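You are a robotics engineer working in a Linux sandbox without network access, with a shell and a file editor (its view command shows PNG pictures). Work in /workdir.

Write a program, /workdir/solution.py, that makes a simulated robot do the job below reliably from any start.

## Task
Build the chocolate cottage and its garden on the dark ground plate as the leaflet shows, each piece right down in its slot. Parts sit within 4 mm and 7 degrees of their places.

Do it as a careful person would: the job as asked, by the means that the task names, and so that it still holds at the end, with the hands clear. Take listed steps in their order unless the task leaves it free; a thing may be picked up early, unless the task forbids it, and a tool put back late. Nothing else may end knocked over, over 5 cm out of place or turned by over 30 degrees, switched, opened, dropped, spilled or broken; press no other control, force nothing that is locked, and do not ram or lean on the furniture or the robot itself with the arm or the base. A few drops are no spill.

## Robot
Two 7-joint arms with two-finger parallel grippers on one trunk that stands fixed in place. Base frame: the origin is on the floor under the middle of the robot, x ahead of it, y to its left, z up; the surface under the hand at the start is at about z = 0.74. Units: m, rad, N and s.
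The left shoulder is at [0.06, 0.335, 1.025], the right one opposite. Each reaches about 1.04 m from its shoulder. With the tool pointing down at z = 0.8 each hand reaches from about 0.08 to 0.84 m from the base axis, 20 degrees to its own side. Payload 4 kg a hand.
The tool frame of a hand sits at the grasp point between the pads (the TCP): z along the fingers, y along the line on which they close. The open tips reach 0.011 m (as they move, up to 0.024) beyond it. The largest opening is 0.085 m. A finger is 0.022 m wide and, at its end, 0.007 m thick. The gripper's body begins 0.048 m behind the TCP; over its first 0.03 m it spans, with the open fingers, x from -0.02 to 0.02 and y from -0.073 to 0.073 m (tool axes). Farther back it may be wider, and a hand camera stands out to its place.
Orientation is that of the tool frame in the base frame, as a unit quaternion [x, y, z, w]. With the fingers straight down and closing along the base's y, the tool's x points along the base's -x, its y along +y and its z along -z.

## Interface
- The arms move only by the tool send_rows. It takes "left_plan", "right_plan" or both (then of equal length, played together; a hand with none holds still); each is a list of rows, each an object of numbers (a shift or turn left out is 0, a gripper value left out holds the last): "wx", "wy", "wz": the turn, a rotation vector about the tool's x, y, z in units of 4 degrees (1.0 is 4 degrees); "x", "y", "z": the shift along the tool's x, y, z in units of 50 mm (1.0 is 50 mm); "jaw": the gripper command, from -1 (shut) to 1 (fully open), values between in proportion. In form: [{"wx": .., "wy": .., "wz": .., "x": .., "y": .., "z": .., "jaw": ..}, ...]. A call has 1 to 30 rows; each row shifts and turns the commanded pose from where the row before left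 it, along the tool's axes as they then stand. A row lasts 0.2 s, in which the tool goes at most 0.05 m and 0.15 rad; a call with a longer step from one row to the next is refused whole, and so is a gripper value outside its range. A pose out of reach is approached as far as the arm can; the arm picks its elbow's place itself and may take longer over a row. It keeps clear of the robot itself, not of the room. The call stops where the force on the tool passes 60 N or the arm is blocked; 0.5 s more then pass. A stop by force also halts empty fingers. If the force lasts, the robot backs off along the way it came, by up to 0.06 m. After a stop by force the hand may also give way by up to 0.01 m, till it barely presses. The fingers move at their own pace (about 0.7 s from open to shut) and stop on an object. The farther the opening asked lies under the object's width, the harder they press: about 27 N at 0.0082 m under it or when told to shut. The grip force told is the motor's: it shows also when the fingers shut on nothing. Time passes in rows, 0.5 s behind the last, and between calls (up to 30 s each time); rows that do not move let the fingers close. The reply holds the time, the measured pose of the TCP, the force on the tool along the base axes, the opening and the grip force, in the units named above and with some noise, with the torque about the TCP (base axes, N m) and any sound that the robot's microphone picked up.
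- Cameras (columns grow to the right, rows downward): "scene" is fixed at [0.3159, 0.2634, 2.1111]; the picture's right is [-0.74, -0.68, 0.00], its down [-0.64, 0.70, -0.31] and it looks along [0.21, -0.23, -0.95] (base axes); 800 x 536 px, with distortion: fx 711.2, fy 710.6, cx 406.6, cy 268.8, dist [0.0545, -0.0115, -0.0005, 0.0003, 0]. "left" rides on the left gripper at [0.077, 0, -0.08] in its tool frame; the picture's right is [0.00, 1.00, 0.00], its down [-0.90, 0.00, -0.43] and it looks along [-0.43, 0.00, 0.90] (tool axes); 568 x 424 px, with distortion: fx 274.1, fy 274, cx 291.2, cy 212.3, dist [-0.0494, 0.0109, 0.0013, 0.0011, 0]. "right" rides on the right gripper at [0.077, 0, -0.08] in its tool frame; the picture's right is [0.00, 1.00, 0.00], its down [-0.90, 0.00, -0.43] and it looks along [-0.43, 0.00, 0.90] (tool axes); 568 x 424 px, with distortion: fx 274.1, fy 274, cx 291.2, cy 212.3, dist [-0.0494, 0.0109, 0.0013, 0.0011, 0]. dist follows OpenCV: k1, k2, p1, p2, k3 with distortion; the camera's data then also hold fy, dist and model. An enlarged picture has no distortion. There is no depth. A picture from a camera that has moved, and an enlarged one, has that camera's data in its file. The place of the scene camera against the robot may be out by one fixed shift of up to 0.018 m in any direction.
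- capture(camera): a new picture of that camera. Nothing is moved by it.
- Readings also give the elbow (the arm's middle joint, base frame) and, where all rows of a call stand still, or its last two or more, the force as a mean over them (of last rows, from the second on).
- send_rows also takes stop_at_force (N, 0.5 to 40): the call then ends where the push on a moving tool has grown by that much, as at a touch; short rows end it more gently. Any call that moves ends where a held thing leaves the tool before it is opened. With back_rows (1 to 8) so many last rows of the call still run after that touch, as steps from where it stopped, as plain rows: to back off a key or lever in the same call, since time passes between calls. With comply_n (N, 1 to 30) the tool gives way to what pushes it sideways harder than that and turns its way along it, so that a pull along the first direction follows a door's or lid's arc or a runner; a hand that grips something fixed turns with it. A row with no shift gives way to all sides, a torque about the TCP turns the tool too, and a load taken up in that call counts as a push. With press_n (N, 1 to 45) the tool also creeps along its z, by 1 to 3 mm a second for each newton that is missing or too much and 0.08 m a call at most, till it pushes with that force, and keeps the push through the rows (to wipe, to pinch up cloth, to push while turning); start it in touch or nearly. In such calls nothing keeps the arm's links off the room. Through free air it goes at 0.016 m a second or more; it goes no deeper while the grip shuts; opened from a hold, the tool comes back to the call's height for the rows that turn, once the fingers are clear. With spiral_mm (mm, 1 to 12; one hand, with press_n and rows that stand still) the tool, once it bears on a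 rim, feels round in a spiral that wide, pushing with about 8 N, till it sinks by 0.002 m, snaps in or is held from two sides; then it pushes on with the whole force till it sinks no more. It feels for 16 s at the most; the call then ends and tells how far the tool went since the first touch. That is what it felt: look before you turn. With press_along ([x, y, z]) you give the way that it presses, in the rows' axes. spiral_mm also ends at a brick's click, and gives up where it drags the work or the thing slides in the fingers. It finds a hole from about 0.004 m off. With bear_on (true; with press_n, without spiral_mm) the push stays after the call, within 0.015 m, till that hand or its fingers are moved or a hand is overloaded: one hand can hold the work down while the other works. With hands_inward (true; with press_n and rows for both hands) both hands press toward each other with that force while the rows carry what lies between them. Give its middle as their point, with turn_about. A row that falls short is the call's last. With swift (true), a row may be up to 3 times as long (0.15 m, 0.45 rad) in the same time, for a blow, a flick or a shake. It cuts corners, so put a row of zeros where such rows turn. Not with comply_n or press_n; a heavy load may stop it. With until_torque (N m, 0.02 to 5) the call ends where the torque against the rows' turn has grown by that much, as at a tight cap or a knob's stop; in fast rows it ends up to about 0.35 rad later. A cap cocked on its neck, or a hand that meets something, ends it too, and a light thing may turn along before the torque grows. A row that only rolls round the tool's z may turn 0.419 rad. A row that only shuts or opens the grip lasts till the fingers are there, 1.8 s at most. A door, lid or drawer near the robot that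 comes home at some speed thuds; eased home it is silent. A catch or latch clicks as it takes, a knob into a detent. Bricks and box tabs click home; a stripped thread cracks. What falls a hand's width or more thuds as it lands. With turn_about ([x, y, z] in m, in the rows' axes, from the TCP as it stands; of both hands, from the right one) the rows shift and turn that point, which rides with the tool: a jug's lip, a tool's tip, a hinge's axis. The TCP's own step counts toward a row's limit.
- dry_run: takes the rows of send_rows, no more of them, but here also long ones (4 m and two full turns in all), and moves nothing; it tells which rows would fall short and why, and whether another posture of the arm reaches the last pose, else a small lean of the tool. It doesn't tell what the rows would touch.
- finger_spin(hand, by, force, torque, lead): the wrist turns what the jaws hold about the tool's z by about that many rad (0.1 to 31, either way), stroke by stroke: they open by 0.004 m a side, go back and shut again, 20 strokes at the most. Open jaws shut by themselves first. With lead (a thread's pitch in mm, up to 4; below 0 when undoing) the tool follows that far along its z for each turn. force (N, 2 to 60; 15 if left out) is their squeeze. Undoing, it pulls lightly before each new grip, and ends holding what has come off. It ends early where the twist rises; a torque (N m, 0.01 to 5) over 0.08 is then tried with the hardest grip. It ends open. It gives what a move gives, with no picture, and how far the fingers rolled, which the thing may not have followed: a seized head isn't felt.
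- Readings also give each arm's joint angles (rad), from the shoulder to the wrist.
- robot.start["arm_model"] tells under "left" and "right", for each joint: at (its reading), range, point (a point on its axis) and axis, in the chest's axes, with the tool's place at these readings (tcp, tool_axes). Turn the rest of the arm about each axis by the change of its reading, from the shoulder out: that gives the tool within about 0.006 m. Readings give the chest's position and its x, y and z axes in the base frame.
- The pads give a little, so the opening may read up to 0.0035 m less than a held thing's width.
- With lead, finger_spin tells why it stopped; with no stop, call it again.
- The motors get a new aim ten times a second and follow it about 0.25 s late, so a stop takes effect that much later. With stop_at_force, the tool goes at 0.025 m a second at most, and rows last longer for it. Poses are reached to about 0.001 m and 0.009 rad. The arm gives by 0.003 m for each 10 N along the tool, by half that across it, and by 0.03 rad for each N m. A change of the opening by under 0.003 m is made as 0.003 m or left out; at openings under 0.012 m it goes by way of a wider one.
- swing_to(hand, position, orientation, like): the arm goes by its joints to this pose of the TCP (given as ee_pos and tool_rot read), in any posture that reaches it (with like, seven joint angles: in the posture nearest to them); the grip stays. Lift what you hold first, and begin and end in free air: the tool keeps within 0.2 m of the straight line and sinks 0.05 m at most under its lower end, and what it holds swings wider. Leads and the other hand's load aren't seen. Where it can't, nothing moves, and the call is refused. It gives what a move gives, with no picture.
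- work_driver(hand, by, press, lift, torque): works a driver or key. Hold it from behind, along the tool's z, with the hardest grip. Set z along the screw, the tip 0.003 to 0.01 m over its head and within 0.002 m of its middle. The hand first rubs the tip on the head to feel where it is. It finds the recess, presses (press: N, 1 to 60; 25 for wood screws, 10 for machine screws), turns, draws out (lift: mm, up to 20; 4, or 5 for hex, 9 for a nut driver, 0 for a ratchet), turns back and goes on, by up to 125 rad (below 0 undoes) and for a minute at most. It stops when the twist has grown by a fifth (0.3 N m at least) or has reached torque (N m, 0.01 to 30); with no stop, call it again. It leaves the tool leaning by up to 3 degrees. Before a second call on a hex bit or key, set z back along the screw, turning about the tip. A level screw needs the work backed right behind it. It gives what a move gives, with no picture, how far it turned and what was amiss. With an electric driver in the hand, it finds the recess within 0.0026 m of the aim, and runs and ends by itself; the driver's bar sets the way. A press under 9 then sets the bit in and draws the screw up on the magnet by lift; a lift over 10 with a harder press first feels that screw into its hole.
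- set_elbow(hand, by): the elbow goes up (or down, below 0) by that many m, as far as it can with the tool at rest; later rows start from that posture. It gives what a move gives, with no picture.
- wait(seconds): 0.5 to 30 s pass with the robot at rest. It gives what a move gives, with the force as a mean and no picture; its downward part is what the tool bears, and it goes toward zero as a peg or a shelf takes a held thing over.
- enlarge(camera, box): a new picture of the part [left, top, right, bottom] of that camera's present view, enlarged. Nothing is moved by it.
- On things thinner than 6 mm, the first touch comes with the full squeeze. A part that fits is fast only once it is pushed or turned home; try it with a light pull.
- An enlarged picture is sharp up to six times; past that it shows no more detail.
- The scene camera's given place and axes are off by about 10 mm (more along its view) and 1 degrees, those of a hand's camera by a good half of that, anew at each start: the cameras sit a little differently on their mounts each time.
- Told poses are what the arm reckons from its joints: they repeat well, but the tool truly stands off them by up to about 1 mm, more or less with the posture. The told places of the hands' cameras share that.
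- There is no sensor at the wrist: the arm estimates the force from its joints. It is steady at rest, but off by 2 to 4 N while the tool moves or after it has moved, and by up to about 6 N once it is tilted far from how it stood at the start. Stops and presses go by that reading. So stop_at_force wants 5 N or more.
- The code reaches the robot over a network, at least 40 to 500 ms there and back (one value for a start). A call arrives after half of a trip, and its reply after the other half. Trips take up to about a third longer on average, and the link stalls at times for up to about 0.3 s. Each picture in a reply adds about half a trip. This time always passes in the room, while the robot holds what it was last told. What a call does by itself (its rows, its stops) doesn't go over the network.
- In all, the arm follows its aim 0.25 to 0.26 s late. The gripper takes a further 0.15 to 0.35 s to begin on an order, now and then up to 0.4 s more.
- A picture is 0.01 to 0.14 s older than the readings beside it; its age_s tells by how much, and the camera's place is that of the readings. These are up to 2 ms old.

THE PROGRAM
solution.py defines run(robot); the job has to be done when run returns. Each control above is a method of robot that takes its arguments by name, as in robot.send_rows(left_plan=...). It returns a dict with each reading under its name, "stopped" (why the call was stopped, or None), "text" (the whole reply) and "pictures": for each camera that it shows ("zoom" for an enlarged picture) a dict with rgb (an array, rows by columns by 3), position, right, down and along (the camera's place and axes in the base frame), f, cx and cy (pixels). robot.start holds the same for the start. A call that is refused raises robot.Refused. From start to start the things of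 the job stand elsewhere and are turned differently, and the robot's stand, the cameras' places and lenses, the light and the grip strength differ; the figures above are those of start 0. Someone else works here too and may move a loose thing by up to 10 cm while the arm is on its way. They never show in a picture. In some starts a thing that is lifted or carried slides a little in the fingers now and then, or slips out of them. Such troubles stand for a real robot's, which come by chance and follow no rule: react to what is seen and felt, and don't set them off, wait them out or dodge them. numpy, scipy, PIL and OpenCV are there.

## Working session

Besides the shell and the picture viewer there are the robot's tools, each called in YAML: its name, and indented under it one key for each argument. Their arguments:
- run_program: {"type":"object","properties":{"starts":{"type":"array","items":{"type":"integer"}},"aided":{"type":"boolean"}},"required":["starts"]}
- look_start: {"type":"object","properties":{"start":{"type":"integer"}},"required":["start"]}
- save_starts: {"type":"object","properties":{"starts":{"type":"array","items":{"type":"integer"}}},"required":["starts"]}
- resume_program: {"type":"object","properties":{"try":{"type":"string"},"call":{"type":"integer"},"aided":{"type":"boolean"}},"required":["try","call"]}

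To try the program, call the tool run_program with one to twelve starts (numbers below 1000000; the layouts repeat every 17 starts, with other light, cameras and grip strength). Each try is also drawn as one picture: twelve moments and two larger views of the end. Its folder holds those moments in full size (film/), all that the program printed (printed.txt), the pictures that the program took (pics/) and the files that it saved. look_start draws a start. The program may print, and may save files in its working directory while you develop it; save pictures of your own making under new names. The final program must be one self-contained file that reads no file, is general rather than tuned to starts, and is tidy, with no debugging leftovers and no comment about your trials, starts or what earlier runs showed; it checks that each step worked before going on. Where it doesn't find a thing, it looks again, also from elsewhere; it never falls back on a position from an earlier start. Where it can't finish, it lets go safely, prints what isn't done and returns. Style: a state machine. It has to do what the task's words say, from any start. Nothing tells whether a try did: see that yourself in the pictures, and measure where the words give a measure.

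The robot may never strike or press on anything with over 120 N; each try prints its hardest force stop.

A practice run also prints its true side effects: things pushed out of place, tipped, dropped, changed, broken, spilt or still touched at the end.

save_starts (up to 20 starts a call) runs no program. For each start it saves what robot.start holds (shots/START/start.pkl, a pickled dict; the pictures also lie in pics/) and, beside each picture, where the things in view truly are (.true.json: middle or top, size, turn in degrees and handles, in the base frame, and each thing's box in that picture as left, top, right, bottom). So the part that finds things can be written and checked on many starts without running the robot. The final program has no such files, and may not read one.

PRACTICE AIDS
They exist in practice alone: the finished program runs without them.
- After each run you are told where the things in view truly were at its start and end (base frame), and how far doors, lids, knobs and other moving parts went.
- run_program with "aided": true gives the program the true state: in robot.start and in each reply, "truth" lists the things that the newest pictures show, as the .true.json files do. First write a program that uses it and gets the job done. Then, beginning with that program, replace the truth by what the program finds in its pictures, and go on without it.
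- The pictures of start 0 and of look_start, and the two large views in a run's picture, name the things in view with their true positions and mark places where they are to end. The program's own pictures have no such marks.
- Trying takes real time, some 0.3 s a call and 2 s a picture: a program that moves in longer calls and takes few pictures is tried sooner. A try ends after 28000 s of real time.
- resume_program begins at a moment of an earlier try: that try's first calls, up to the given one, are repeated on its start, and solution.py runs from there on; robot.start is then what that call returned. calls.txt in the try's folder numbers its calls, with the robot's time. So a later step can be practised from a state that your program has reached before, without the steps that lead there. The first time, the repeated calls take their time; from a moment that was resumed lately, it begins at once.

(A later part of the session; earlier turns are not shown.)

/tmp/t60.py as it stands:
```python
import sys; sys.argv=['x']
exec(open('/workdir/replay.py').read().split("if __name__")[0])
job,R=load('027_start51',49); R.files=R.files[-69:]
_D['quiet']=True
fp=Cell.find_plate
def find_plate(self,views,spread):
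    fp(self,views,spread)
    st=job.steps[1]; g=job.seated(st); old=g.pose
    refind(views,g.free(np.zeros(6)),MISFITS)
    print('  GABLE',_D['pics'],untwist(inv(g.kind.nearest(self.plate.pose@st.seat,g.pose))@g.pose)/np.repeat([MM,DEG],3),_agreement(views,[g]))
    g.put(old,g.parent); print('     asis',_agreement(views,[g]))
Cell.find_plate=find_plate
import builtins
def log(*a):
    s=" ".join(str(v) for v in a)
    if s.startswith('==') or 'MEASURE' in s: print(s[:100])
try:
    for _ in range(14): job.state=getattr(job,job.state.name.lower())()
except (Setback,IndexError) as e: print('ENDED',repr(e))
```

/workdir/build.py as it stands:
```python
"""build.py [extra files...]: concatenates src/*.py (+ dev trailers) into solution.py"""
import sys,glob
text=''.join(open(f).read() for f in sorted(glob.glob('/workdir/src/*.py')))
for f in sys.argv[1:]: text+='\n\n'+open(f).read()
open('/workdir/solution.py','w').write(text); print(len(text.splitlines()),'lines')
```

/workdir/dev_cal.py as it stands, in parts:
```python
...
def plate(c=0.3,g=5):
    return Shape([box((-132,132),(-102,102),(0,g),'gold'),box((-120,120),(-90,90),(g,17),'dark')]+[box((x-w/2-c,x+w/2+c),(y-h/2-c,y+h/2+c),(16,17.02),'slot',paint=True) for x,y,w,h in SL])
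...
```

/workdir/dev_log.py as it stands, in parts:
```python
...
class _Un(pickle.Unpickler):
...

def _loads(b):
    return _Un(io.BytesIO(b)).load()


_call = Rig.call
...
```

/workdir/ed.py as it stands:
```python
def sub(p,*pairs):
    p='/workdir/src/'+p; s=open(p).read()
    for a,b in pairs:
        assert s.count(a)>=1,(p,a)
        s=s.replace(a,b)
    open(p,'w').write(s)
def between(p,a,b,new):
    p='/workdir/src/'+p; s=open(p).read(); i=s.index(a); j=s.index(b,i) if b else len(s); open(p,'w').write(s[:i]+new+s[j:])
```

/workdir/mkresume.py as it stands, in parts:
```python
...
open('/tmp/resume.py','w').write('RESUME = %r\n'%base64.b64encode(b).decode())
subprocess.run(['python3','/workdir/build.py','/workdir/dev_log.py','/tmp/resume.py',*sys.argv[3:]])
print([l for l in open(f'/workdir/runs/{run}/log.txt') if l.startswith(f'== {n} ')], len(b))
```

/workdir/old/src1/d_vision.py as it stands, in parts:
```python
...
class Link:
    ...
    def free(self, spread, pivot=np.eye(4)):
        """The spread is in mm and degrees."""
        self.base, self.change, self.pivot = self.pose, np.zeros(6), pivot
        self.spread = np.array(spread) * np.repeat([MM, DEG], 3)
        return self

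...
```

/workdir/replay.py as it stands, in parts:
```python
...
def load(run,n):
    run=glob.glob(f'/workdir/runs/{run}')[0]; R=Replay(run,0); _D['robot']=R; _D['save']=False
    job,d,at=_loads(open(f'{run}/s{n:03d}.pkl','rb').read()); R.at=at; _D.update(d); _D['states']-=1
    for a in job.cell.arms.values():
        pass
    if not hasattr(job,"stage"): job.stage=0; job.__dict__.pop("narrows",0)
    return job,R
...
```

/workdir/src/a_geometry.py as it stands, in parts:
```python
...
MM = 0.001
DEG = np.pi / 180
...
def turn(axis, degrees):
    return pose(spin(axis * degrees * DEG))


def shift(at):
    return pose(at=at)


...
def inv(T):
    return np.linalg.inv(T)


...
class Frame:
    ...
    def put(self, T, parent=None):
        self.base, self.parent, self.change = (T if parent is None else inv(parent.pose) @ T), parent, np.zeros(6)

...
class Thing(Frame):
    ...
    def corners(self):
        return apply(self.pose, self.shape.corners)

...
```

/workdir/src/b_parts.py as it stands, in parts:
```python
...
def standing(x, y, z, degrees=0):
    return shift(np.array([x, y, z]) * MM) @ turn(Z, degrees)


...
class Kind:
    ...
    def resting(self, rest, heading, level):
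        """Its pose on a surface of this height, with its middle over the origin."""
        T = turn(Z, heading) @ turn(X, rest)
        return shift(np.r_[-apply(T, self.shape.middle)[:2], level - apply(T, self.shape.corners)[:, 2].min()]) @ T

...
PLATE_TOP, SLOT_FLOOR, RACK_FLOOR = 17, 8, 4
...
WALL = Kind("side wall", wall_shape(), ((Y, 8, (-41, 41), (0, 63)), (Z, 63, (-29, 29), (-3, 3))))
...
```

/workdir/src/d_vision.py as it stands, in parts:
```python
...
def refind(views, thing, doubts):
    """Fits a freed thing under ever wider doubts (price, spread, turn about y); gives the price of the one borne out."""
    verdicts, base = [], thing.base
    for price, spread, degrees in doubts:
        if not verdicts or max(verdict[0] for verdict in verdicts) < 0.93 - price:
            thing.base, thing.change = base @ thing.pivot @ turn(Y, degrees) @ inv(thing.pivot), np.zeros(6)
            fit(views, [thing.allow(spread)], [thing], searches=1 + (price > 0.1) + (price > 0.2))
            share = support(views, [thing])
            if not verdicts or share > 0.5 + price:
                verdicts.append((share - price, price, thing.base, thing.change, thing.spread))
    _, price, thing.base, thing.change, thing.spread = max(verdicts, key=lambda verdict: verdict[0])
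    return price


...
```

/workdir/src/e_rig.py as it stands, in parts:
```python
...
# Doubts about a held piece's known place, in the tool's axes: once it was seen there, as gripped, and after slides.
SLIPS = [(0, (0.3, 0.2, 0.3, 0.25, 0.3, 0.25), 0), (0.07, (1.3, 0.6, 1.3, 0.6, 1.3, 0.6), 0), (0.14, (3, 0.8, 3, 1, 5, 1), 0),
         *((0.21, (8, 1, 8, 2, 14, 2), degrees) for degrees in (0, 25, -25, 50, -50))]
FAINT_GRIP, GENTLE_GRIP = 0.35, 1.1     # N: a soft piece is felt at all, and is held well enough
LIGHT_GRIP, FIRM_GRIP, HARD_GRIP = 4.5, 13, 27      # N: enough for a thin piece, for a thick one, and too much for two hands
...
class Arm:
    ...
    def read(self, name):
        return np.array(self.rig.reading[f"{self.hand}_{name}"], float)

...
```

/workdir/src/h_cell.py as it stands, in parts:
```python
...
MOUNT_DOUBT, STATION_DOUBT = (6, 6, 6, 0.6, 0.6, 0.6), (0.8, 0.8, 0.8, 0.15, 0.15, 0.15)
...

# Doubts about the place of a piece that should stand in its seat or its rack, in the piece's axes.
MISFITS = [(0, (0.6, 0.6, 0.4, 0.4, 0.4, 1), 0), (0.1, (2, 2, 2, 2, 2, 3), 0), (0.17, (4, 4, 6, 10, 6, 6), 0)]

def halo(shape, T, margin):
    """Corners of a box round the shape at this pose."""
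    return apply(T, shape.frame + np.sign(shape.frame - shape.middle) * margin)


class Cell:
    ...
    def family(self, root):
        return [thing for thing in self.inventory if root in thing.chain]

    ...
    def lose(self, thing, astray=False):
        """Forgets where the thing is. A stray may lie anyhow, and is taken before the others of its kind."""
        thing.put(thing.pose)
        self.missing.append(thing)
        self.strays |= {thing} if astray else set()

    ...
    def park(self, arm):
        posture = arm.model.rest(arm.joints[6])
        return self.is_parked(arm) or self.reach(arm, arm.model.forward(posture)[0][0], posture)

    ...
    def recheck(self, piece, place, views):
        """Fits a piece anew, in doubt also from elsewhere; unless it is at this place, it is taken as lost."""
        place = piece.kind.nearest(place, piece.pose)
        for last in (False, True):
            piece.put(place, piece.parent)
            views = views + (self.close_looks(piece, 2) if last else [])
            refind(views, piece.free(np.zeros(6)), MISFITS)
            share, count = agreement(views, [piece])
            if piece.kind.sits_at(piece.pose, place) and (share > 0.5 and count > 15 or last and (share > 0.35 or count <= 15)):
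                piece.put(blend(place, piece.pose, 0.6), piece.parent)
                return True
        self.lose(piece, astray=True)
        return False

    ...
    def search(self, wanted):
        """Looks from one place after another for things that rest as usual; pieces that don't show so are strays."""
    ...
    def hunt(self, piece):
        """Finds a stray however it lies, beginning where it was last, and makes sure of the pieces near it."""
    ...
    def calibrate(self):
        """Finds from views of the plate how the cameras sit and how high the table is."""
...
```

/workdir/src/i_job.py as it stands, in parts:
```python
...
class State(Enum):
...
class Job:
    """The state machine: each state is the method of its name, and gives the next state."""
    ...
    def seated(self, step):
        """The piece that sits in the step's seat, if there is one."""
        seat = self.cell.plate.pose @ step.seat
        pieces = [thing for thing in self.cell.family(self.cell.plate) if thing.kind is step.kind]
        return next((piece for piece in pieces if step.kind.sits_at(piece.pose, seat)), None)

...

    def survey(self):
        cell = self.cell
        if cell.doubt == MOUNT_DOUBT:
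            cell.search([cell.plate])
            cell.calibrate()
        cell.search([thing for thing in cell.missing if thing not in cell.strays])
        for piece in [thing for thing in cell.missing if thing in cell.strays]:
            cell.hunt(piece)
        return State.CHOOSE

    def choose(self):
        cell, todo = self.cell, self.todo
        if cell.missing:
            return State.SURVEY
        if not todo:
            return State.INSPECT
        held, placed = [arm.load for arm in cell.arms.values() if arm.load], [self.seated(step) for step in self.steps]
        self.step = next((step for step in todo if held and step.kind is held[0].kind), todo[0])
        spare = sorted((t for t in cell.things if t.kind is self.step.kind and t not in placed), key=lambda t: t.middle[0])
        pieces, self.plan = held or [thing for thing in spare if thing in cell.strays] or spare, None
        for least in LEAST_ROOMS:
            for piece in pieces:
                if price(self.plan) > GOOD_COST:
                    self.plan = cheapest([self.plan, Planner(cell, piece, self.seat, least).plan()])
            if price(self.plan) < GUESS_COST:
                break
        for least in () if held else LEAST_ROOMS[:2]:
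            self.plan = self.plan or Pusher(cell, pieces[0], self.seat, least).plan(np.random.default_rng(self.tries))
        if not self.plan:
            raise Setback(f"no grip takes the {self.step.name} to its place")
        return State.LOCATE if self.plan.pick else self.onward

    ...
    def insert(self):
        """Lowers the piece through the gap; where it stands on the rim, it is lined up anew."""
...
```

```bash
cd /workdir; cat src/f_plan.py src/f_plan2.py | cut -c1-170
```

```text
# ---------------------------------------------------------------- planning grips

PICK_GAP, RELEASE_GAP = 6 * MM, 3.5 * MM       # between each open jaw and the part
LEAST_ROOMS = (1.2 * MM, 0.3 * MM, -0.4 * MM)  # between the hand and other things, as far as need drives it
AMPLE_ROOM = 6 * MM
ACROSS = 0.17                                  # farther than this past the middle, a hand is on the other arm's side


@dataclass
class Grips:
    """Poses of the tool in a part's frame, with the part's width between the jaws and a cost for each."""
    tools: np.ndarray
    widths: np.ndarray
    costs: np.ndarray


def pinch_grips(kind, axis, width, across, along):
    """Every way to lay the pads on one pair of faces: from all sides, and from shallow to deep."""
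    plane = pose(np.c_[X, Z, -Y], (0, 0, kind.shape.middle[2])) if axis is Z else pose(np.c_[np.cross(axis, Z), axis, Z])
    u, v = (np.linspace(a, b, round((b - a) / 1.5) + 1) * MM for a, b in (across, along))
    patch = np.array(list(product(u, [0], v)))
    patch = patch[kind.shape.distance(apply(plane, patch + Y * (width / 2 - 1.2) * MM), MM) <= 0.01 * MM]
    centre = apply(inv(plane), kind.shape.middle)
    enough = min(0.3 * len(patch), 110) if len(u) > 1 else min(0.9 * len(patch), 9)
    found = []
    for degrees in range(0, 360, 15):
        facing = turn(Y, degrees)
        x, _, z = apply(inv(facing), patch).T
        grid = np.array(list(product(np.arange(x.min() - 8 * MM, x.max() + 9 * MM, (4 if len(u) > 1 else 2) * MM),
                                     np.arange(z.min() + 2 * MM, z.max() + 20 * MM, 1.5 * MM))))
        aside, depth = np.abs(x - grid[:, :1]), grid[:, 1:] - z
        under = (aside < 11 * MM) & (depth > 0)
        hold = np.clip(np.minimum(11 * MM - aside, depth) / (3 * MM), 0, 1).sum(1) / enough
        deepest = np.where(aside < 13 * MM, depth, 0).max(1)
        for (gx, gz), share, inside, deep in zip(*(v[(hold > 0.22) & (deepest < 26 * MM)] for v in (grid, hold, under, deepest))):
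            lever = np.linalg.norm((patch[inside].mean(0) - centre) * ((40, 0, 40) if kind.soft else (18, 0, 2.4)))
            shallow = 0.6 * max(1 - deep / (22 * MM), 0)
            cost = 3 * max(1 - share, 0) ** 2 + lever + shallow + 0.5 * (kind.pinches[0][0] is not axis)
            tool = plane @ facing @ shift((gx, 0, gz - tip_reach(width * MM)))
            found += [(tool, width * MM, cost), (tool @ turn(Z, 180), width * MM, cost)]
    return found


@lru_cache(maxsize=None)
def grips_of(kind):
    return Grips(*map(np.array, zip(*[grip for pinch in kind.pinches for grip in pinch_grips(kind, *pinch)])))


@dataclass
class Way:
    """How a hand visits a part: it hovers above it, and when empty it comes and goes by way of a step back."""
    part: np.ndarray
    grip: np.ndarray
    width: float
    back: float
    rise: float
    posture: np.ndarray

    def tool(self, kind, part):
        """The tool's pose for the part as it now stands."""
        return kind.nearest(part, self.part) @ self.grip


class Visit:
    """What it costs one arm to take a part at a pose, or leave it there, for each grip; worked out as needed."""

    def __init__(self, arm, kind, grips, part, things, gap_, rise, least):
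        self.model, self.kind, self.grips, self.things = arm.model, kind, grips, things
        self.gap, self.rise, self.least = gap_, rise, least
        self.parts, self.ways = part @ kind.symmetries, {}
        self.tools = tools = self.parts[None] @ grips.tools[:, None]
        spare = np.minimum(self.model.spare_reach(tools), self.model.spare_reach(raised(tools, rise)))
        along = tools[..., :3, 2]
        outward = unit((part[:3, 3] - self.model.shoulder) * (1, 1, 0))
        costs = 0.35 * (np.arccos(np.clip(-along[..., 2], -1, 1)) / (45 * DEG)) ** 2 + 1.5 * np.maximum(-tools[..., 2, 0], 0)
        costs += 2 * np.maximum(1 - spare / 0.06, 0) ** 2 + np.maximum(-along @ outward, 0)
        costs += 0.3 * np.maximum(self.model.side * along[..., 1], 0) + 0.1 * (1 - tools[..., :3, 0] @ outward)
        costs += 5 * max(-self.model.side * part[1, 3] - ACROSS, 0)
        self.costs = np.where((spare > 0.008 + 3 * least) & (along[..., 2] < 0.05), costs, np.inf)
        self.best = self.costs.min(1)

    def way(self, g):
        return self.ways.get((g, self.costs[g].argmin()))

    def refine(self, g):
        """Tests the most promising turn of the part for grip g, and rules out all that would fail likewise."""
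        s = self.costs[g].argmin()
        if self.way(g) or not np.isfinite(self.costs[g, s]):
            return
        tool, width = self.tools[g, s], self.grips.widths[g]
        room, back, failures = self._room(tool, width)
        tracks = [] if failures else self.model.postures([raised(tool, self.rise), raised(tool, self.rise / 2), tool])
        if tracks:
            self.ways[g, s] = Way(self.parts[s], self.grips.tools[g], width, back, self.rise, tracks[0][1][0])
            extra = 1.6 * (1 - room / AMPLE_ROOM) ** 2 + tracks[0][0] + 3 * back
            self.costs[g] += [extra if k == s else 0 if (g, k) in self.ways else min(extra, 0.6) for k in range(len(self.parts))]
        else:
            self.costs[g, s] = np.inf
            rest = np.isfinite(self.costs) & (self.grips.widths == width)[:, None]
            failures = failures or [lambda tools: np.abs(tools - tool).max((1, 2)) < 0.01]
            self.costs[rest] += np.where(np.all([fails(self.tools[rest]) for fails in failures], axis=0), np.inf, 0)
        self.best = self.costs.min(1)

    def _room(self, tool, width):
        """The hand's room and its step back; or else tests for the tool poses that fail as this one does."""
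        wide, room = width + 2 * self.gap, AMPLE_ROOM
        for opening, heights in ((wide, (0,)), (width, (0, 8, 20, 40))):
            spare, fails = self._sweep(tool, opening, [(0, h * MM) for h in heights], self.things, self.least)
            room = min(room, spare)
            if room <= self.least:
                return room, 0, [fails]
        exits, everything = [], self.things + [Thing(self.kind.shape, self.parts[0])]
        for back in (0, 0.035):
            moves = [(back * k / 3, 0) for k in (1, 2, 3) if back] + [(back, h * MM) for h in (8, 16, 26, 40, 70)]
            least = self.least if back else max(self.least, min(room - MM, 2.5 * MM))
            spare, fails = self._sweep(tool, wide, moves, everything, least)
            if spare > least:
                return min(room, spare + 2.5 * MM), back, []
            exits.append(fails)
        return room, 0, exits

    @staticmethod
    def _sweep(tool, opening, moves, things, least):
        def moved(tools, back, height):
            return raised(tools @ shift(-back * Z), height)

        points = hand_at(opening).skin
        cloud = swept(points, [moved(tool, *move) for move in moves])
        room = distances(cloud.reshape(-1, 3), things, AMPLE_ROOM).reshape(len(moves), -1)
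        worst = room.min(1).argmin()
        hitting = np.argsort(room[worst])[:(room[worst] <= least).sum() or 1]
        witnesses = points[hitting[::len(hitting) // 3 + 1]]
        return room.min(), lambda tools: clearance(witnesses, moved(tools, *moves[worst]), things, AMPLE_ROOM) <= least


def serves(visits, g):
    """Whether grip g, once tested, serves each of the visits."""
    for visit in visits:
        visit.refine(g)
        if not visit.way(g):
            return False
    return True


def least_cost(grips, visits):
    """No grip serves all the visits at less."""
    return (grips.costs + sum(visit.best for visit in visits)).min()


def cheapest_grip(costs, visits, patience=600):
    """The grip that serves all the visits at about the least cost, with that cost."""
    tested = []
    for count in range(patience):
        totals = costs + sum(visit.best for visit in visits)
        g = totals.argmin()
        if not np.isfinite(totals[g]) or (tested and min(tested)[0] < totals[g] + 0.02 * len(tested) + count / 300):
            break
        if serves(visits, g):
            tested.append((costs[g] + sum(visit.best[g] for visit in visits), g))
    return min(tested, default=(np.inf, None))


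PASS_BACK = 0.07        # how far from its grip a hand waits in a hand-over


def hands_fit(kind, grips, widths, least=4 * MM):
    """Whether each hand can come and go, open, while the other one holds the part."""
    for hand, other in OTHER.items():
        path = [grips[hand] @ shift(-Z * back * MM) for back in (0, 12, 25, 45)]
        wide = hand_at(widths[hand] + 2 * PICK_GAP).skin
        if (clearance(wide, path, [Thing(hand_at(widths[other]), grips[other])], 6 * MM).min() < least
                or clearance(wide, path, [Thing(kind.shape, np.eye(4))], 3 * MM).min() < least / 2):
            return False
    return True


@dataclass
class Meeting:
    """The part's pose in a hand-over, the grips on it, and for each arm its postures while it waits and while it grips."""
    cost: float
    part: np.ndarray
    grips: dict
    postures: dict


def meeting(kind, grips, widths, near, arms, relief):
    """Where both hands are at ease with these grips, near those postures, and low over a place where a fall does little harm."""
    left, right = grips["left"], grips["right"]
    apart = unit(left[:3, 2] - right[:3, 2])
    between = pose(aimed(apart, left[:3, 2] + right[:3, 2] + 0.01 * left[:3, 0]), (left[:3, 3] + right[:3, 3]) / 2)
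    places = np.array(list(product(np.arange(0.53, 0.72, 0.045), np.arange(-0.16, 0.17, 0.04), range(-60, 300, 30))))
    parts = np.array([pose(aimed(-Y, spin(Y * dip * DEG) @ X), (x, y, 0)) for x, y, dip in places]) @ inv(between)
    points = [swept(hand_at(FULL_OPENING).corners[::3], [grip, grip @ shift(-PASS_BACK * Z)]).reshape(-1, 3) for grip in grips.values()]
    points += [apply(grip, sway(kind.shape, inv(grip), widths[hand])) for hand, grip in grips.items()]
    parts[:, 2, 3] += CARRY_ROOM + 0.01 - relief.room(swept(np.vstack(points), parts))
    middles = apply(parts, kind.shape.middle)
    costs = relief.harm(middles) + 3 * (middles[:, 2] - relief.level) + 2 * np.abs(middles[:, 1])
    for hand, arm in arms.items():
        tools = parts @ grips[hand]
        costs += 0.2 * Rotation.from_matrix(arm.model.forward(near[hand])[0][0, :3, :3].T @ tools[:, :3, :3]).magnitude()
        costs += np.where(arm.model.spare_reach(tools) > 0.04, np.maximum(-tools[:, 0, 2], 0), np.inf)
    tried = np.zeros(len(costs))
    for _ in range(14):
        k, postures, strains = (costs + tried).argmin(), {}, 0
        for hand, arm in arms.items() if np.isfinite(costs[k]) else ():
            tracks = arm.model.postures([parts[k] @ grips[hand] @ shift(-PASS_BACK * Z), parts[k] @ grips[hand]])
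            tracks = [(strain + 0.15 * np.abs(track[0] - near[hand]).max(), track) for strain, track in tracks if strain < 1.5]
            if not tracks:
                break
            strain, postures[hand] = min(tracks, key=lambda entry: entry[0])
            strains += strain
        if len(postures) == 2:
            return Meeting((costs[k] + strains) / 2, parts[k], grips, postures)
        tried += 2 * np.exp(-(((places - places[k]) / (0.08, 0.15, 30)) ** 2).sum(1))
    return None


def cheapest_pass(arms, giver, given, give_visits, taking, relief, patience=2000):
    """The cheapest way to hand the part over so that the other hand can make its visit: cost, both grips, meeting."""
    kind, taken, taker = taking.kind, taking.grips, OTHER[giver]
    crossed = kind.turns % 4 == 0
    offered = turn(Z, 90 * crossed) @ given.tools

    def costs():
        return given.costs + sum(visit.best for visit in give_visits), taken.costs + taking.best

    rows, columns = (np.nonzero(np.isfinite(v))[0] for v in costs())
    rows, columns = (np.random.default_rng(0).permutation(v)[:1500] for v in (rows, columns))
    pairs = 1 + offered[rows, :3, 2] @ taken.tools[columns, :3, 2].T
    pairs = np.where(pairs < 1.55, 0.8 * np.maximum(pairs - 0.7, 0), np.inf)
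    for depth, apart in [(15, 30), (-10, 48), (-60, 95)][2 * (crossed and taken.widths[0] > 0.03):]:
        here, there = (apply(T, Z * depth * MM) for T in (offered[rows], taken.tools[columns]))
        pairs[cdist(here, there) < apart * MM] = np.inf
    for _ in range(patience if pairs.size else 0):
        giving, taking_costs = costs()
        totals = pairs + giving[rows, None] + taking_costs[columns]
        i, j = np.unravel_index(totals.argmin(), totals.shape)
        g, t = rows[i], columns[j]
        if not np.isfinite(totals[i, j]):
            break
        tested = all(visit.way(g) for visit in give_visits) and taking.way(t)
        if not (serves(give_visits, g) and serves([taking], t) and tested):
            continue
        grips, widths = {giver: offered[g], taker: taken.tools[t]}, {giver: given.widths[g], taker: taken.widths[t]}
        near = {giver: give_visits[0].way(g).posture if give_visits else arms[giver].joints, taker: taking.way(t).posture}
        fitting = hands_fit(kind, grips, widths)
        place = fitting and meeting(kind, grips, widths, near, arms, relief)
        if place:
            return totals[i, j] + place.cost, g, t, place
        alike = [np.abs(T - T[k]).max((1, 2)) < (0.05 if fitting else 3.5 * MM) for T, k in ((offered[rows], i), (taken.tools[columns], j))]
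        pairs[np.ix_(*alike)] = np.inf
    return np.inf, None, None, None


# ---------------------------------------------------------------- planning a piece's way

GOOD_COST, PASS_COST, RELAY_COST, GUESS_COST = 2.3, 1.8, 1.0, 12


@dataclass
class Plan:
    """Which hand takes a piece and how, where it is handed over if at all, and how it is set in its seat or on the table."""
    cost: float
    piece: Thing
    picker: Arm
    pick: Way
    placer: Arm
    place: Way
    meeting: Meeting = None
    relayed: bool = False
    pushed: np.ndarray = None       # if the hand only pushes the piece, the pose that this should bring it to


def cheapest(plans):
    return min(filter(None, plans), key=lambda plan: plan.cost, default=None)


def price(plan):
    return plan.cost if plan else np.inf


class Planner:
    """Finds how a piece gets to a seat. A start is an arm, the grips open to it, and the visit it has to make first, if any."""

    def __init__(self, cell, piece, seat, least):
        self.cell, self.piece, self.seat, self.least = cell, piece, seat, least
        self.grips, self.others = grips_of(piece.kind), [thing for thing in cell.things if thing is not piece]
        self.relief = Relief(self.others, cell.plate, cell.level)
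        self.placing = {arm: self.visit(arm, self.grips, seat) for arm in cell.arms.values()}

    def plan(self):
        """By one hand, by way of the table or by a hand-over, whichever costs least; None if nothing serves."""
        starts = [(arm, Grips(inv(self.piece.local)[None], np.array([arm.width]), np.zeros(1)), [])
                  for arm in self.placing if arm.load is self.piece] or self.starts(self.piece.pose)
        best = cheapest(self.direct(*start, self.seat) for start in starts)
        picking = min(cheapest_grip(grips.costs, visits)[0] for _, grips, visits in starts)
        placing = {arm: cheapest_grip(self.grips.costs, [visit])[0] for arm, visit in self.placing.items()}
        if price(best) > picking + min(placing.values()) + PASS_COST + 0.7:
            best = cheapest([best] + [self.passed(*start) for start in starts])
        if price(best) > picking + min(placing.values()) + RELAY_COST + 1.5:
            best = cheapest([best, self.relayed(starts, placing, price(best))])
        return best

    def rise(self, part, least):
        """How far the piece has to rise from this pose to be above what stands near."""
        tops = [thing.corners[:, 2].max() for thing in self.others if np.linalg.norm(thing.middle - part[:3, 3]) < 0.14]
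        return max(max(tops, default=0) + 0.02 - apply(part, self.piece.shape.corners)[:, 2].min(), least)

    def visit(self, arm, grips, part):
        gap_, rise = (RELEASE_GAP, self.rise(part, 0.04)) if part is self.seat else (PICK_GAP, self.rise(part, 0.07))
        things = self.others + [self.cell.table, self.cell.backdrop(apply(part, self.piece.shape.corners))]
        return Visit(arm, self.piece.kind, grips, part, things, gap_, rise, self.least if grips is self.grips else min(self.least, 0))

    def starts(self, part):
        return [(arm, self.grips, [self.visit(arm, self.grips, part)]) for arm in self.placing]

    def direct(self, arm, grips, picking, goal):
        leaving = self.placing[arm] if picking and goal is self.seat else self.visit(arm, grips, goal)
        cost, g = cheapest_grip(grips.costs, picking + [leaving])
        return None if g is None else Plan(cost, self.piece, arm, picking[0].way(g) if picking else None, arm, leaving.way(g))

    def passed(self, arm, grips, picking):
        taker = self.cell.other(arm)
        cost, g, t, place = cheapest_pass(self.cell.arms, arm.hand, grips, picking, self.placing[taker], self.relief)
        return place and Plan(cost + PASS_COST, self.piece, arm, picking[0].way(g) if picking else None,
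                              taker, self.placing[taker].way(t), place)

    def remoteness(self, spots):
        return self.relief.harm(spots) + 3 * np.maximum(np.abs(spots[..., 1]) - 0.12, 0) + 3 * np.maximum(spots[..., 0] - 0.68, 0)

    def depots(self):
        """Poses in which the piece may rest on free parts of the table, each with the cost of its place."""
        kind, level = self.piece.kind, self.cell.level
        spots = np.array(list(product(np.arange(0.5, 0.8, 0.01), np.arange(-0.55, 0.55, 0.01), [level + 4 * MM])))
        costs = self.remoteness(spots)
        ranks = costs + 30 * (0.06 - distances(spots, self.others, 0.06))
        for _ in range(5):
            k = ranks.argmin()
            ranks[np.linalg.norm(spots - spots[k], axis=1) < 0.06] = np.inf
            for rest in kind.rests:
                for heading in np.arange(0, 360 / (1 + kind.alike_upside_down if rest % 180 else kind.turns), 20):
                    depot = kind.levelled(shift(spots[k] * (1, 1, 0)) @ kind.resting(rest, heading, level))
                    distance, angle = gap(kind.nearest(depot, self.piece.pose), self.piece.pose)
                    if (distance > 0.03 or angle > 0.7) and clearance(kind.shape.skin, depot, self.others, 0.01)[0] > 6 * MM:
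                        yield costs[k], depot

    def relayed(self, starts, placing, budget):
        """The cheapest plan that sets the piece down where it can be gripped anew, counting the way on from there."""
        options, best = [], None
        for harm, depot in self.depots():
            again = self.starts(depot)
            guess = GUESS_COST + min(least_cost(grips, picking) + placing[self.cell.other(arm)] for arm, grips, picking in again)
            onward = min(guess, *(least_cost(grips, picking + [self.placing[arm]]) for arm, grips, picking in again))
            for arm, grips, picking in starts:
                first = least_cost(grips, picking + [self.visit(arm, grips, depot)])
                options.append((RELAY_COST + harm + first + onward, harm, guess, depot, (arm, grips, picking)))
        for count, (bound, harm, guess, depot, start) in enumerate(sorted(options, key=lambda option: option[0])[:60]):
            if bound + 0.05 * count >= min(budget, price(best)):
                break
            plan = self.direct(*start, depot)
            if plan:
                onward = cheapest(self.direct(*again, self.seat) for again in self.starts(depot))
                plan.cost, plan.relayed = plan.cost + RELAY_COST + harm + min(price(onward), guess), True
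                best = cheapest([best, plan])
        return best
```

```bash
cd /workdir; cp -r src old/src_027; cat > /tmp/e1.py <<'E'
import sys; sys.path.insert(0,'/workdir')
from ed import *
sub('d_vision.py',
 ('(price, spread, turn about y); gives','(price, spread, first guess at the change); gives'),
 ('for price, spread, degrees in doubts:','for price, spread, guess in doubts:'),
 ('thing.pivot @ turn(Y, degrees) @ inv(thing.pivot)','thing.pivot @ guess @ inv(thing.pivot)'))
between('e_rig.py','SLIPS = [','FAINT_GRIP,','''SLIPS = [(price, spread, turn(Y, degrees)) for price, spread, degrees in [
    (0, (0.3, 0.2, 0.3, 0.25, 0.3, 0.25), 0), (0.07, (1.3, 0.6, 1.3, 0.6, 1.3, 0.6), 0), (0.14, (3, 0.8, 3, 1, 5, 1), 0),
    *((0.21, (8, 1, 8, 2, 14, 2), degrees) for degrees in (0, 25, -25, 50, -50))]]
''')
between('h_cell.py','# Doubts about the place of a piece','def halo','''
def misfits(shape):
    """Doubts about a piece that should stand in its slot, in its own axes; one end of its foot may stand on the rim."""
    foot_length, depth = np.ptp(shape.corners[shape.corners[:, 2] < 4 * MM, 0]), (PLATE_TOP - SLOT_FLOOR) * MM
    cocked = [shift((-3 * MM * side, 0, depth / 2)) @ turn(Y, side * depth / foot_length / DEG) for side in (1, -1)]
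    return ([(0, (0.6, 0.6, 0.4, 0.4, 0.4, 1), np.eye(4)), (0.1, (2, 2, 2, 2, 2, 3), np.eye(4))]
            + [(0.12, (2, 0.6, 1, 1, 1.5, 1), guess) for guess in cocked] + [(0.17, (4, 4, 6, 10, 6, 6), np.eye(4))])


''')
sub('h_cell.py',('refind(views, piece.free(np.zeros(6)), MISFITS)','refind(views, piece.free(np.zeros(6)), misfits(piece.shape))'))
E
cat ed.py; python3 /tmp/e1.py; sed -n 1,25p src/h_cell.py; sed -n 1,10p src/e_rig.py; sed -i 's/MISFITS/misfits(g.shape)/; s/; print(.     asis.*//' /tmp/t60.py; OMP_NUM_THREADS=1 python3 /tmp/t60.py | grep GABLE
```

```text
def sub(p,*pairs):
    p='/workdir/src/'+p; s=open(p).read()
    for a,b in pairs:
        assert s.count(a)>=1,(p,a)
        s=s.replace(a,b)
    open(p,'w').write(s)
def between(p,a,b,new):
    p='/workdir/src/'+p; s=open(p).read(); i=s.index(a); j=s.index(b,i) if b else len(s); open(p,'w').write(s[:i]+new+s[j:])


# ---------------------------------------------------------------- the work cell

TABLE_HEIGHT = 0.74
HEADROOM = 0.14         # nothing on the table stands higher, but for the leaflet at its back
TABLE = Shape([box((400, 1300), (-800, 800), (-40, 0), "table", exact=False)])
BACKDROP = Shape([plank([(0, 0), (160, 340), (400, 340), (400, 0)], 800, "table", exact=False)])
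MOUNT_DOUBT, STATION_DOUBT = (6, 6, 6, 0.6, 0.6, 0.6), (0.8, 0.8, 0.8, 0.15, 0.15, 0.15)
SURE, CERTAIN = 0.7, 0.85       # the share of its edges that a thing has to show to be found again, or at first


def misfits(shape):
    """Doubts about a piece that should stand in its slot, in its own axes; one end of its foot may stand on the rim."""
    foot_length, depth = np.ptp(shape.corners[shape.corners[:, 2] < 4 * MM, 0]), (PLATE_TOP - SLOT_FLOOR) * MM
    cocked = [shift((-3 * MM * side, 0, depth / 2)) @ turn(Y, side * depth / foot_length / DEG) for side in (1, -1)]
    return ([(0, (0.6, 0.6, 0.4, 0.4, 0.4, 1), np.eye(4)), (0.1, (2, 2, 2, 2, 2, 3), np.eye(4))]
            + [(0.12, (2, 0.6, 1, 1, 1.5, 1), guess) for guess in cocked] + [(0.17, (4, 4, 6, 10, 6, 6), np.eye(4))])


def halo(shape, T, margin):
    """Corners of a box round the shape at this pose."""
    return apply(T, shape.frame + np.sign(shape.frame - shape.middle) * margin)




# ---------------------------------------------------------------- the robot

# Doubts about a held piece's known place, in the tool's axes: once it was seen there, as gripped, and after slides.
SLIPS = [(price, spread, turn(Y, degrees)) for price, spread, degrees in [
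    (0, (0.3, 0.2, 0.3, 0.25, 0.3, 0.25), 0), (0.07, (1.3, 0.6, 1.3, 0.6, 1.3, 0.6), 0), (0.14, (3, 0.8, 3, 1, 5, 1), 0),
    *((0.21, (8, 1, 8, 2, 14, 2), degrees) for degrees in (0, 25, -25, 50, -50))]]
FAINT_GRIP, GENTLE_GRIP = 0.35, 1.1     # N: a soft piece is felt at all, and is held well enough
LIGHT_GRIP, FIRM_GRIP, HARD_GRIP = 4.5, 13, 27      # N: enough for a thin piece, for a thick one, and too much for two hands
  GABLE 35 [-3.96  0.01  4.11 -0.1   6.78  0.03] (1.0, 35)Traceback (most recent call last):
  File "/tmp/t60.py", line 18, in <module>
    for _ in range(14): job.state=getattr(job,job.state.name.lower())()
                                  ~~~~~~~~~~~~~~~~~~~~~~~~~~~~~~~~~~~^^
  File "<string>", line 2853, in wrapped
  File "<string>", line 2606, in carry
  File "<string>", line 2833, in _logged_measure
  File "<string>", line 2615, in measure
  File "<string>", line 2562, in find_in_hand
  File "<string>", line 876, in refind
ValueError: matmul: Input operand 1 does not have enough dimensions (has 0, gufunc core with signature (n?,k),(k,m?)->(n?,m?) requires 1)
```

```bash
cd /workdir; cat > /tmp/e2.py <<'E'
import sys; sys.path.insert(0,'/workdir')
from ed import *
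between('h_cell.py','def misfits','def halo','''def misfits(kind):
    """Doubts about a piece that should stand in its place, in its own axes; one end of a panel's foot may stand on the slot's rim."""
    length, thickness = np.ptp(kind.shape.corners[kind.shape.corners[:, 2] < 4 * MM, :2], axis=0) / MM
    depth, sides = PLATE_TOP - SLOT_FLOOR, (1, -1) if length > 3 * thickness else ()
    cocked = [(0.12, (2, 0.6, 1, 1, 1.5, 1), standing(-3 * side, 0, depth / 2) @ turn(Y, side * depth / length / DEG)) for side in sides]
    return [(0, (0.6, 0.6, 0.4, 0.4, 0.4, 1), np.eye(4)), (0.1, (2, 2, 2, 2, 2, 3), np.eye(4)), *cocked,
            (0.17, (4, 4, 6, 10, 6, 6), np.eye(4))]


''')
sub('h_cell.py',('misfits(piece.shape)','misfits(piece.kind)'))
between('i_job.py','    def survey(self):','    def choose(self):','''    def survey(self):
        """Finds all that is missing; a stray may have hit the work as it fell."""
        cell = self.cell
        if cell.doubt == MOUNT_DOUBT:
            cell.search([cell.plate])
            cell.calibrate()
        cell.search([thing for thing in cell.missing if thing not in cell.strays])
        strays = [thing for thing in cell.missing if thing in cell.strays]
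        for piece in strays:
            cell.hunt(piece)
        return State.INSPECT if self.fallen and len(self.todo) < len(self.steps) else State.CHOOSE

''')
E
sed -n '/^class Ground/,$p' src/d_vision3.py | head -5; grep -n "def \|^class " src/d_vision2.py src/d_vision3.py src/g_route.py src/f_plan3.py
```

```text
class Ground:
    """A box of space in which a piece is sought, with each place's distance from the known things."""

    def __init__(self, things, low, high, shape):
        self.low, self.high, self.step = low, high, max((high - low).max() / 130, MM)
src/d_vision2.py:9:def tones(rgb):
src/d_vision2.py:15:def unlikeness(seen, colour):
src/d_vision2.py:27:def colour_classes(view):
src/d_vision2.py:37:def draw(sight, things, shrink=1):
src/d_vision2.py:53:def on_level(sight, pixel, z):
src/d_vision2.py:58:def blobs(view, shape):
src/d_vision2.py:72:def guesses(view, kind, level):
src/d_vision2.py:79:    def centre(mask, z):
src/d_vision3.py:9:class Evidence:
src/d_vision3.py:12:    def __init__(self, view, colours):
src/d_vision3.py:33:    def at(self, local, colours, level):
src/d_vision3.py:42:    def score(self, poses, points, normals, colours, level):
src/d_vision3.py:50:class Ground:
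src/d_vision3.py:53:    def __init__(self, things, low, high, shape):
src/d_vision3.py:62:    def at(self, points):
src/d_vision3.py:66:    def unrest(self, poses):
src/d_vision3.py:75:def jolted(poses, pivot, sizes, rng):
src/d_vision3.py:84:def likely_poses(views, kind, ground, hints):
src/d_vision3.py:90:    def score(poses, count, size, level):
src/d_vision3.py:98:    def improve(poses, sizes, count, blur):
src/d_vision3.py:112:    def seeds(colour, level):
src/g_route.py:8:class Relief:
src/g_route.py:11:    def __init__(self, things, plate, level):
src/g_route.py:25:    def cells(points):
src/g_route.py:28:    def room(self, clouds):
src/g_route.py:32:    def harm(self, points):
src/g_route.py:36:class Router:
src/g_route.py:41:    def __init__(self, arm, other, things, floor):
src/g_route.py:46:    def line_is_clear(self, A, B):
src/g_route.py:50:    def arms_are_apart(self, postures, tools, least=0.02):
src/g_route.py:54:    def is_high(self, cloud):
src/g_route.py:57:    def swing_is_clear(self, a, b):
src/g_route.py:67:    def ledges(self, tool, posture):
src/g_route.py:79:    def swings(self, postures, halvings):
src/g_route.py:95:    def route(self, tool, posture, goal, last, detour=False):
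src/g_route.py:110:class Carrier(Router):
src/g_route.py:113:    def __init__(self, arm, other, things, floor, relief):
src/g_route.py:117:    def is_high(self, cloud):
src/g_route.py:120:    def route(self, tool, posture, goal, last, detour=False):
src/g_route.py:146:def lookout(arm, focus, distance, elevation, azimuth, roll=0):
src/f_plan3.py:11:class Push:
src/f_plan3.py:14:    def __init__(self, piece, heading, aside):
src/f_plan3.py:21:    def course(self):
src/f_plan3.py:34:    def grips(self):
src/f_plan3.py:49:class Pusher(Planner):
src/f_plan3.py:52:    def plan(self, rng):
src/f_plan3.py:67:    def options(self, rng):
src/f_plan3.py:84:    def settled(self, T):
src/f_plan3.py:93:    def visits(self, arm, push, steps):
```

```bash
cd /workdir; python3 - <<'E'
s=open('/tmp/e2.py').read(); s=s[:s.index("between('i_job.py'")]
s+='''
sub('i_job.py',
 ("self.step, self.plan, self.stage, self.pecks = self.steps[0], None, 0, 0","self.step, self.plan, self.stage, self.pecks = self.steps[0], None, 0, 0\\n        self.shaken = False     # whether a falling piece may have hit the work"),
 ("        if not todo:\\n            return State.INSPECT","        if not todo or self.shaken:\\n            return State.INSPECT"),
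 ("                cell.lose(arm.load, astray=True)\\n                arm.load = None","                cell.lose(arm.load, astray=True)\\n                arm.load, self.shaken = None, len(cell.family(cell.plate)) > 1"),
 ("Looks the finished work over from four sides","Looks the work over from four sides"))
between('i_job.py',"        for step in self.steps:\\n            piece = self.seated(step)\\n            if not (piece","        for arm in cell.arms.values():\\n            cell.park(arm)\\n        print(",\'\'\'        self.shaken = False
        for step in self.steps:
            piece = self.seated(step)
            if piece and not cell.recheck(piece, cell.plate.pose @ step.seat, views):
                print(f"The {step.name} is no longer in its place.")
        if self.todo:
            return State.CHOOSE
\'\'\')
'''
exec(s)
E
sed -n '/def inspect/,/def recover/p' src/i_job.py; grep -n "shaken" src/*.py
python3 - <<'E'
s=open('/workdir/dev_log.py').read()
s=s.replace("def _loads(b):\n    return _Un(io.BytesIO(b)).load()","def _loads(b):\n    r = _Un(io.BytesIO(b)).load(); r[0].__dict__.setdefault('shaken', False)\n    for a in r[0].cell.arms.values(): a.slips = SLIPS[-len(a.slips):]\n    return r")
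open('/workdir/dev_log.py','w').write(s)
E
sed -i 's/misfits(g.shape)/misfits(g.kind)/' /tmp/t60.py; OMP_NUM_THREADS=1 python3 /tmp/t60.py | grep GABLE
```

```text
    def inspect(self):
        """Looks the work over from four sides, and takes the hands away."""
        cell, views = self.cell, []
        for arm in cell.arms.values():
            for azimuth in (5, 80):
                if cell.face(arm, cell.plate.middle + 0.04 * Z, 0.28, 38, azimuth):
                    views.append(cell.look(arm, np.vstack([thing.corners for thing in cell.family(cell.plate)])))
            cell.park(arm)
        cell.find_plate(views, 4)
        self.shaken = False
        for step in self.steps:
            piece = self.seated(step)
            if piece and not cell.recheck(piece, cell.plate.pose @ step.seat, views):
                print(f"The {step.name} is no longer in its place.")
        if self.todo:
            return State.CHOOSE
        for arm in cell.arms.values():
            cell.park(arm)
        print("The cottage and its garden are built.")
        return State.DONE

    def recover(self):
src/i_job.py:38:        self.shaken = False     # whether a falling piece may have hit the work
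src/i_job.py:92:        if not todo or self.shaken:
src/i_job.py:348:        self.shaken = False
src/i_job.py:367:                arm.load, self.shaken = None, len(cell.family(cell.plate)) > 1
  GABLE 35 [-3.96  0.01  4.11 -0.1   6.78  0.03] (1.0, 35)
  GABLE 37 [-4.04 -0.1   4.28 -0.26  7.12  0.09] (0.9772727272727273, 44)
  GABLE 39 [-4.   -0.08  4.22 -0.26  7.03 -0.05] (0.9534883720930233, 43)
  GABLE 41 [-3.99 -0.02  4.2  -0.22  7.03  0.03] (0.9545454545454546, 44)
  GABLE 43 [-3.94 -0.02  4.22 -0.17  7.03  0.01] (0.9318181818181818, 44)
  GABLE 45 [-4.01 -0.01  4.08 -0.16  6.96  0.02] (0.8723404255319149, 47)
  GABLE 47 [-4.08 -0.05  4.28 -0.24  7.08 -0.02] (0.9111111111111111, 45)
  GABLE 49 [-4.1  -0.05  4.21 -0.21  7.08  0.01] (0.9318181818181818, 44)
  GABLE 51 [-4.05 -0.06  4.23 -0.28  7.07  0.05] (0.9772727272727273, 44)
  GABLE 53 [-4.05 -0.04  4.18 -0.25  7.06  0.06] (0.9333333333333333, 45)
  GABLE 55 [-3.98 -0.01  4.17 -0.19  7.04  0.07] (0.9545454545454546, 44)
  GABLE 57 [-3.88 -0.04  4.29 -0.3   7.04  0.07] (0.9047619047619048, 42)
  GABLE 59 [-3.92 -0.06  4.47 -0.82  7.13  0.11] (0.975609756097561, 41)
  GABLE 61 [-4.07 -0.04  4.41 -0.99  7.15  0.08] (0.95, 40)
  GABLE 63 [-3.86 -0.08  4.33 -0.17  7.03  0.03] (0.9545454545454546, 44)
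  GABLE 65 [-3.92 -0.07  4.28 -0.18  7.06  0.06] (0.9333333333333333, 45)
  GABLE 67 [-4.28 -0.2   3.79 -0.17  6.79  0.05] (0.9736842105263158, 38)
  GABLE 69 [-3.7  -0.26  3.92 -0.23  6.69  0.  ] (0.9032258064516129, 31)
```

```bash
cd /workdir; cat mkresume.py; cat > /tmp/tr.py <<'E'
STOP_AT = lambda job: job.tries > 20 or (job.state is State.CHOOSE and len(job.todo) <= 13 and not job.shaken and not job.cell.missing)
_run0 = Job.run
def _run1(self):
    w = [t for t in self.cell.strays if t.kind is WALL][0]
    w.put(shift((0.5485, 0.0917, 0)) @ WALL.resting(90, -71.5, self.cell.level)); self.shaken = True
    _run0(self)
Job.run = _run1
E
sed -i 's/len(job.todo) <= 13/len(job.todo) <= 13 and _D["states"] > 60/' /tmp/tr.py; python3 mkresume.py 026_start51 40 /tmp/tr.py
```

```text
"""mkresume.py RUN STATE [trailers]: builds solution.py to resume at that state; prints the call number"""
import sys,base64,re,subprocess
run,n=sys.argv[1],int(sys.argv[2])
b=open(f'/workdir/runs/{run}/s{n:03d}.pkl','rb').read()
open('/tmp/resume.py','w').write('RESUME = %r\n'%base64.b64encode(b).decode())
subprocess.run(['python3','/workdir/build.py','/workdir/dev_log.py','/tmp/resume.py',*sys.argv[3:]])
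print([l for l in open(f'/workdir/runs/{run}/log.txt') if l.startswith(f'== {n} ')], len(b))
2911 lines
['== 40 CHOOSE [left wall] call 257 t 521 cpu 70\n'] 19755
```

resume_program:
  try: "026_start51"
  call: 257

```text
start 51: the program ran to its end; ended at 1347 s after 333 calls; force stops 0; side effects: none; picture: runs/028_start51/film.png
truly, at the start (base frame, m): chocolate ground plate middle [0.722, -0.071, 0.748], turned -95.0 degrees; chocolate gable middle [0.709, 0.341, 0.792], turned -82.0 degrees; chocolate gable middle [0.66, 0.334, 0.792], turned -82.0 degrees; chocolate side wall middle [0.61, 0.327, 0.775], turned -82.0 degrees; chocolate side wall middle [0.561, 0.32, 0.775], turned -82.0 degrees; pink chocolate door middle [0.578, 0.201, 0.77], turned -82.0 degrees; chocolate chimney middle [0.711, 0.22, 0.799], turned -82.0 degrees; toadstool stalk middle [0.642, 0.21, 0.76], turned -82.0 degrees; lower tree half middle [0.662, -0.295, 0.787], turned -98.0 degrees; upper tree half middle [0.65, -0.384, 0.794], turned -98.0 degrees; chocolate fence middle [0.613, -0.288, 0.762], turned -98.0 degrees; chocolate fence middle [0.6, -0.377, 0.762], turned -98.0 degrees; chocolate fence middle [0.563, -0.281, 0.762], turned -98.0 degrees; chocolate roof middle [0.789, -0.274, 0.749], turned -93.0 degrees; chocolate roof middle [0.832, -0.379, 0.749], turned -111.0 degrees; wafer roll middle [0.726, -0.507, 0.745], turned -119.0 degrees
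truly, at the end (base frame, m): chocolate ground plate middle [0.722, -0.071, 0.748], turned -95.0 degrees; chocolate gable middle [0.698, -0.074, 0.796], turned -95.0 degrees; chocolate gable middle [0.79, -0.082, 0.796], turned -95.0 degrees; chocolate side wall middle [0.747, -0.045, 0.779], turned -5.0 degrees; chocolate side wall middle [0.741, -0.112, 0.779], turned -5.0 degrees; pink chocolate door middle [0.578, 0.201, 0.77], turned -82.0 degrees; chocolate chimney middle [0.711, 0.22, 0.799], turned -82.0 degrees; toadstool stalk middle [0.642, 0.21, 0.76], turned -82.0 degrees; lower tree half middle [0.662, -0.295, 0.787], turned -98.0 degrees; upper tree half middle [0.65, -0.384, 0.794], turned -98.0 degrees; chocolate fence middle [0.613, -0.288, 0.762], turned -98.0 degrees; chocolate fence middle [0.6, -0.377, 0.762], turned -98.0 degrees; chocolate fence middle [0.563, -0.281, 0.762], turned -98.0 degrees; chocolate roof middle [0.789, -0.274, 0.749], turned -93.0 degrees; chocolate roof middle [0.832, -0.379, 0.749], turned -111.0 degrees; wafer roll middle [0.726, -0.507, 0.745], turned -119.0 degrees
The back gable is no longer in its place.
The front gable is no longer in its place.
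The back gable is in its place.
The front gable is in its place.
Setback in HAND_OVER: the left arm finds no free way
Setback in HAND_OVER: the hands find no way to meet
Setback in HAND_OVER: the hands find no way to meet
Setback in HAND_OVER: the left arm finds no free way
The left wall is in its place.
END t 1346.3 calls 552 pics 83 cpu 210
```

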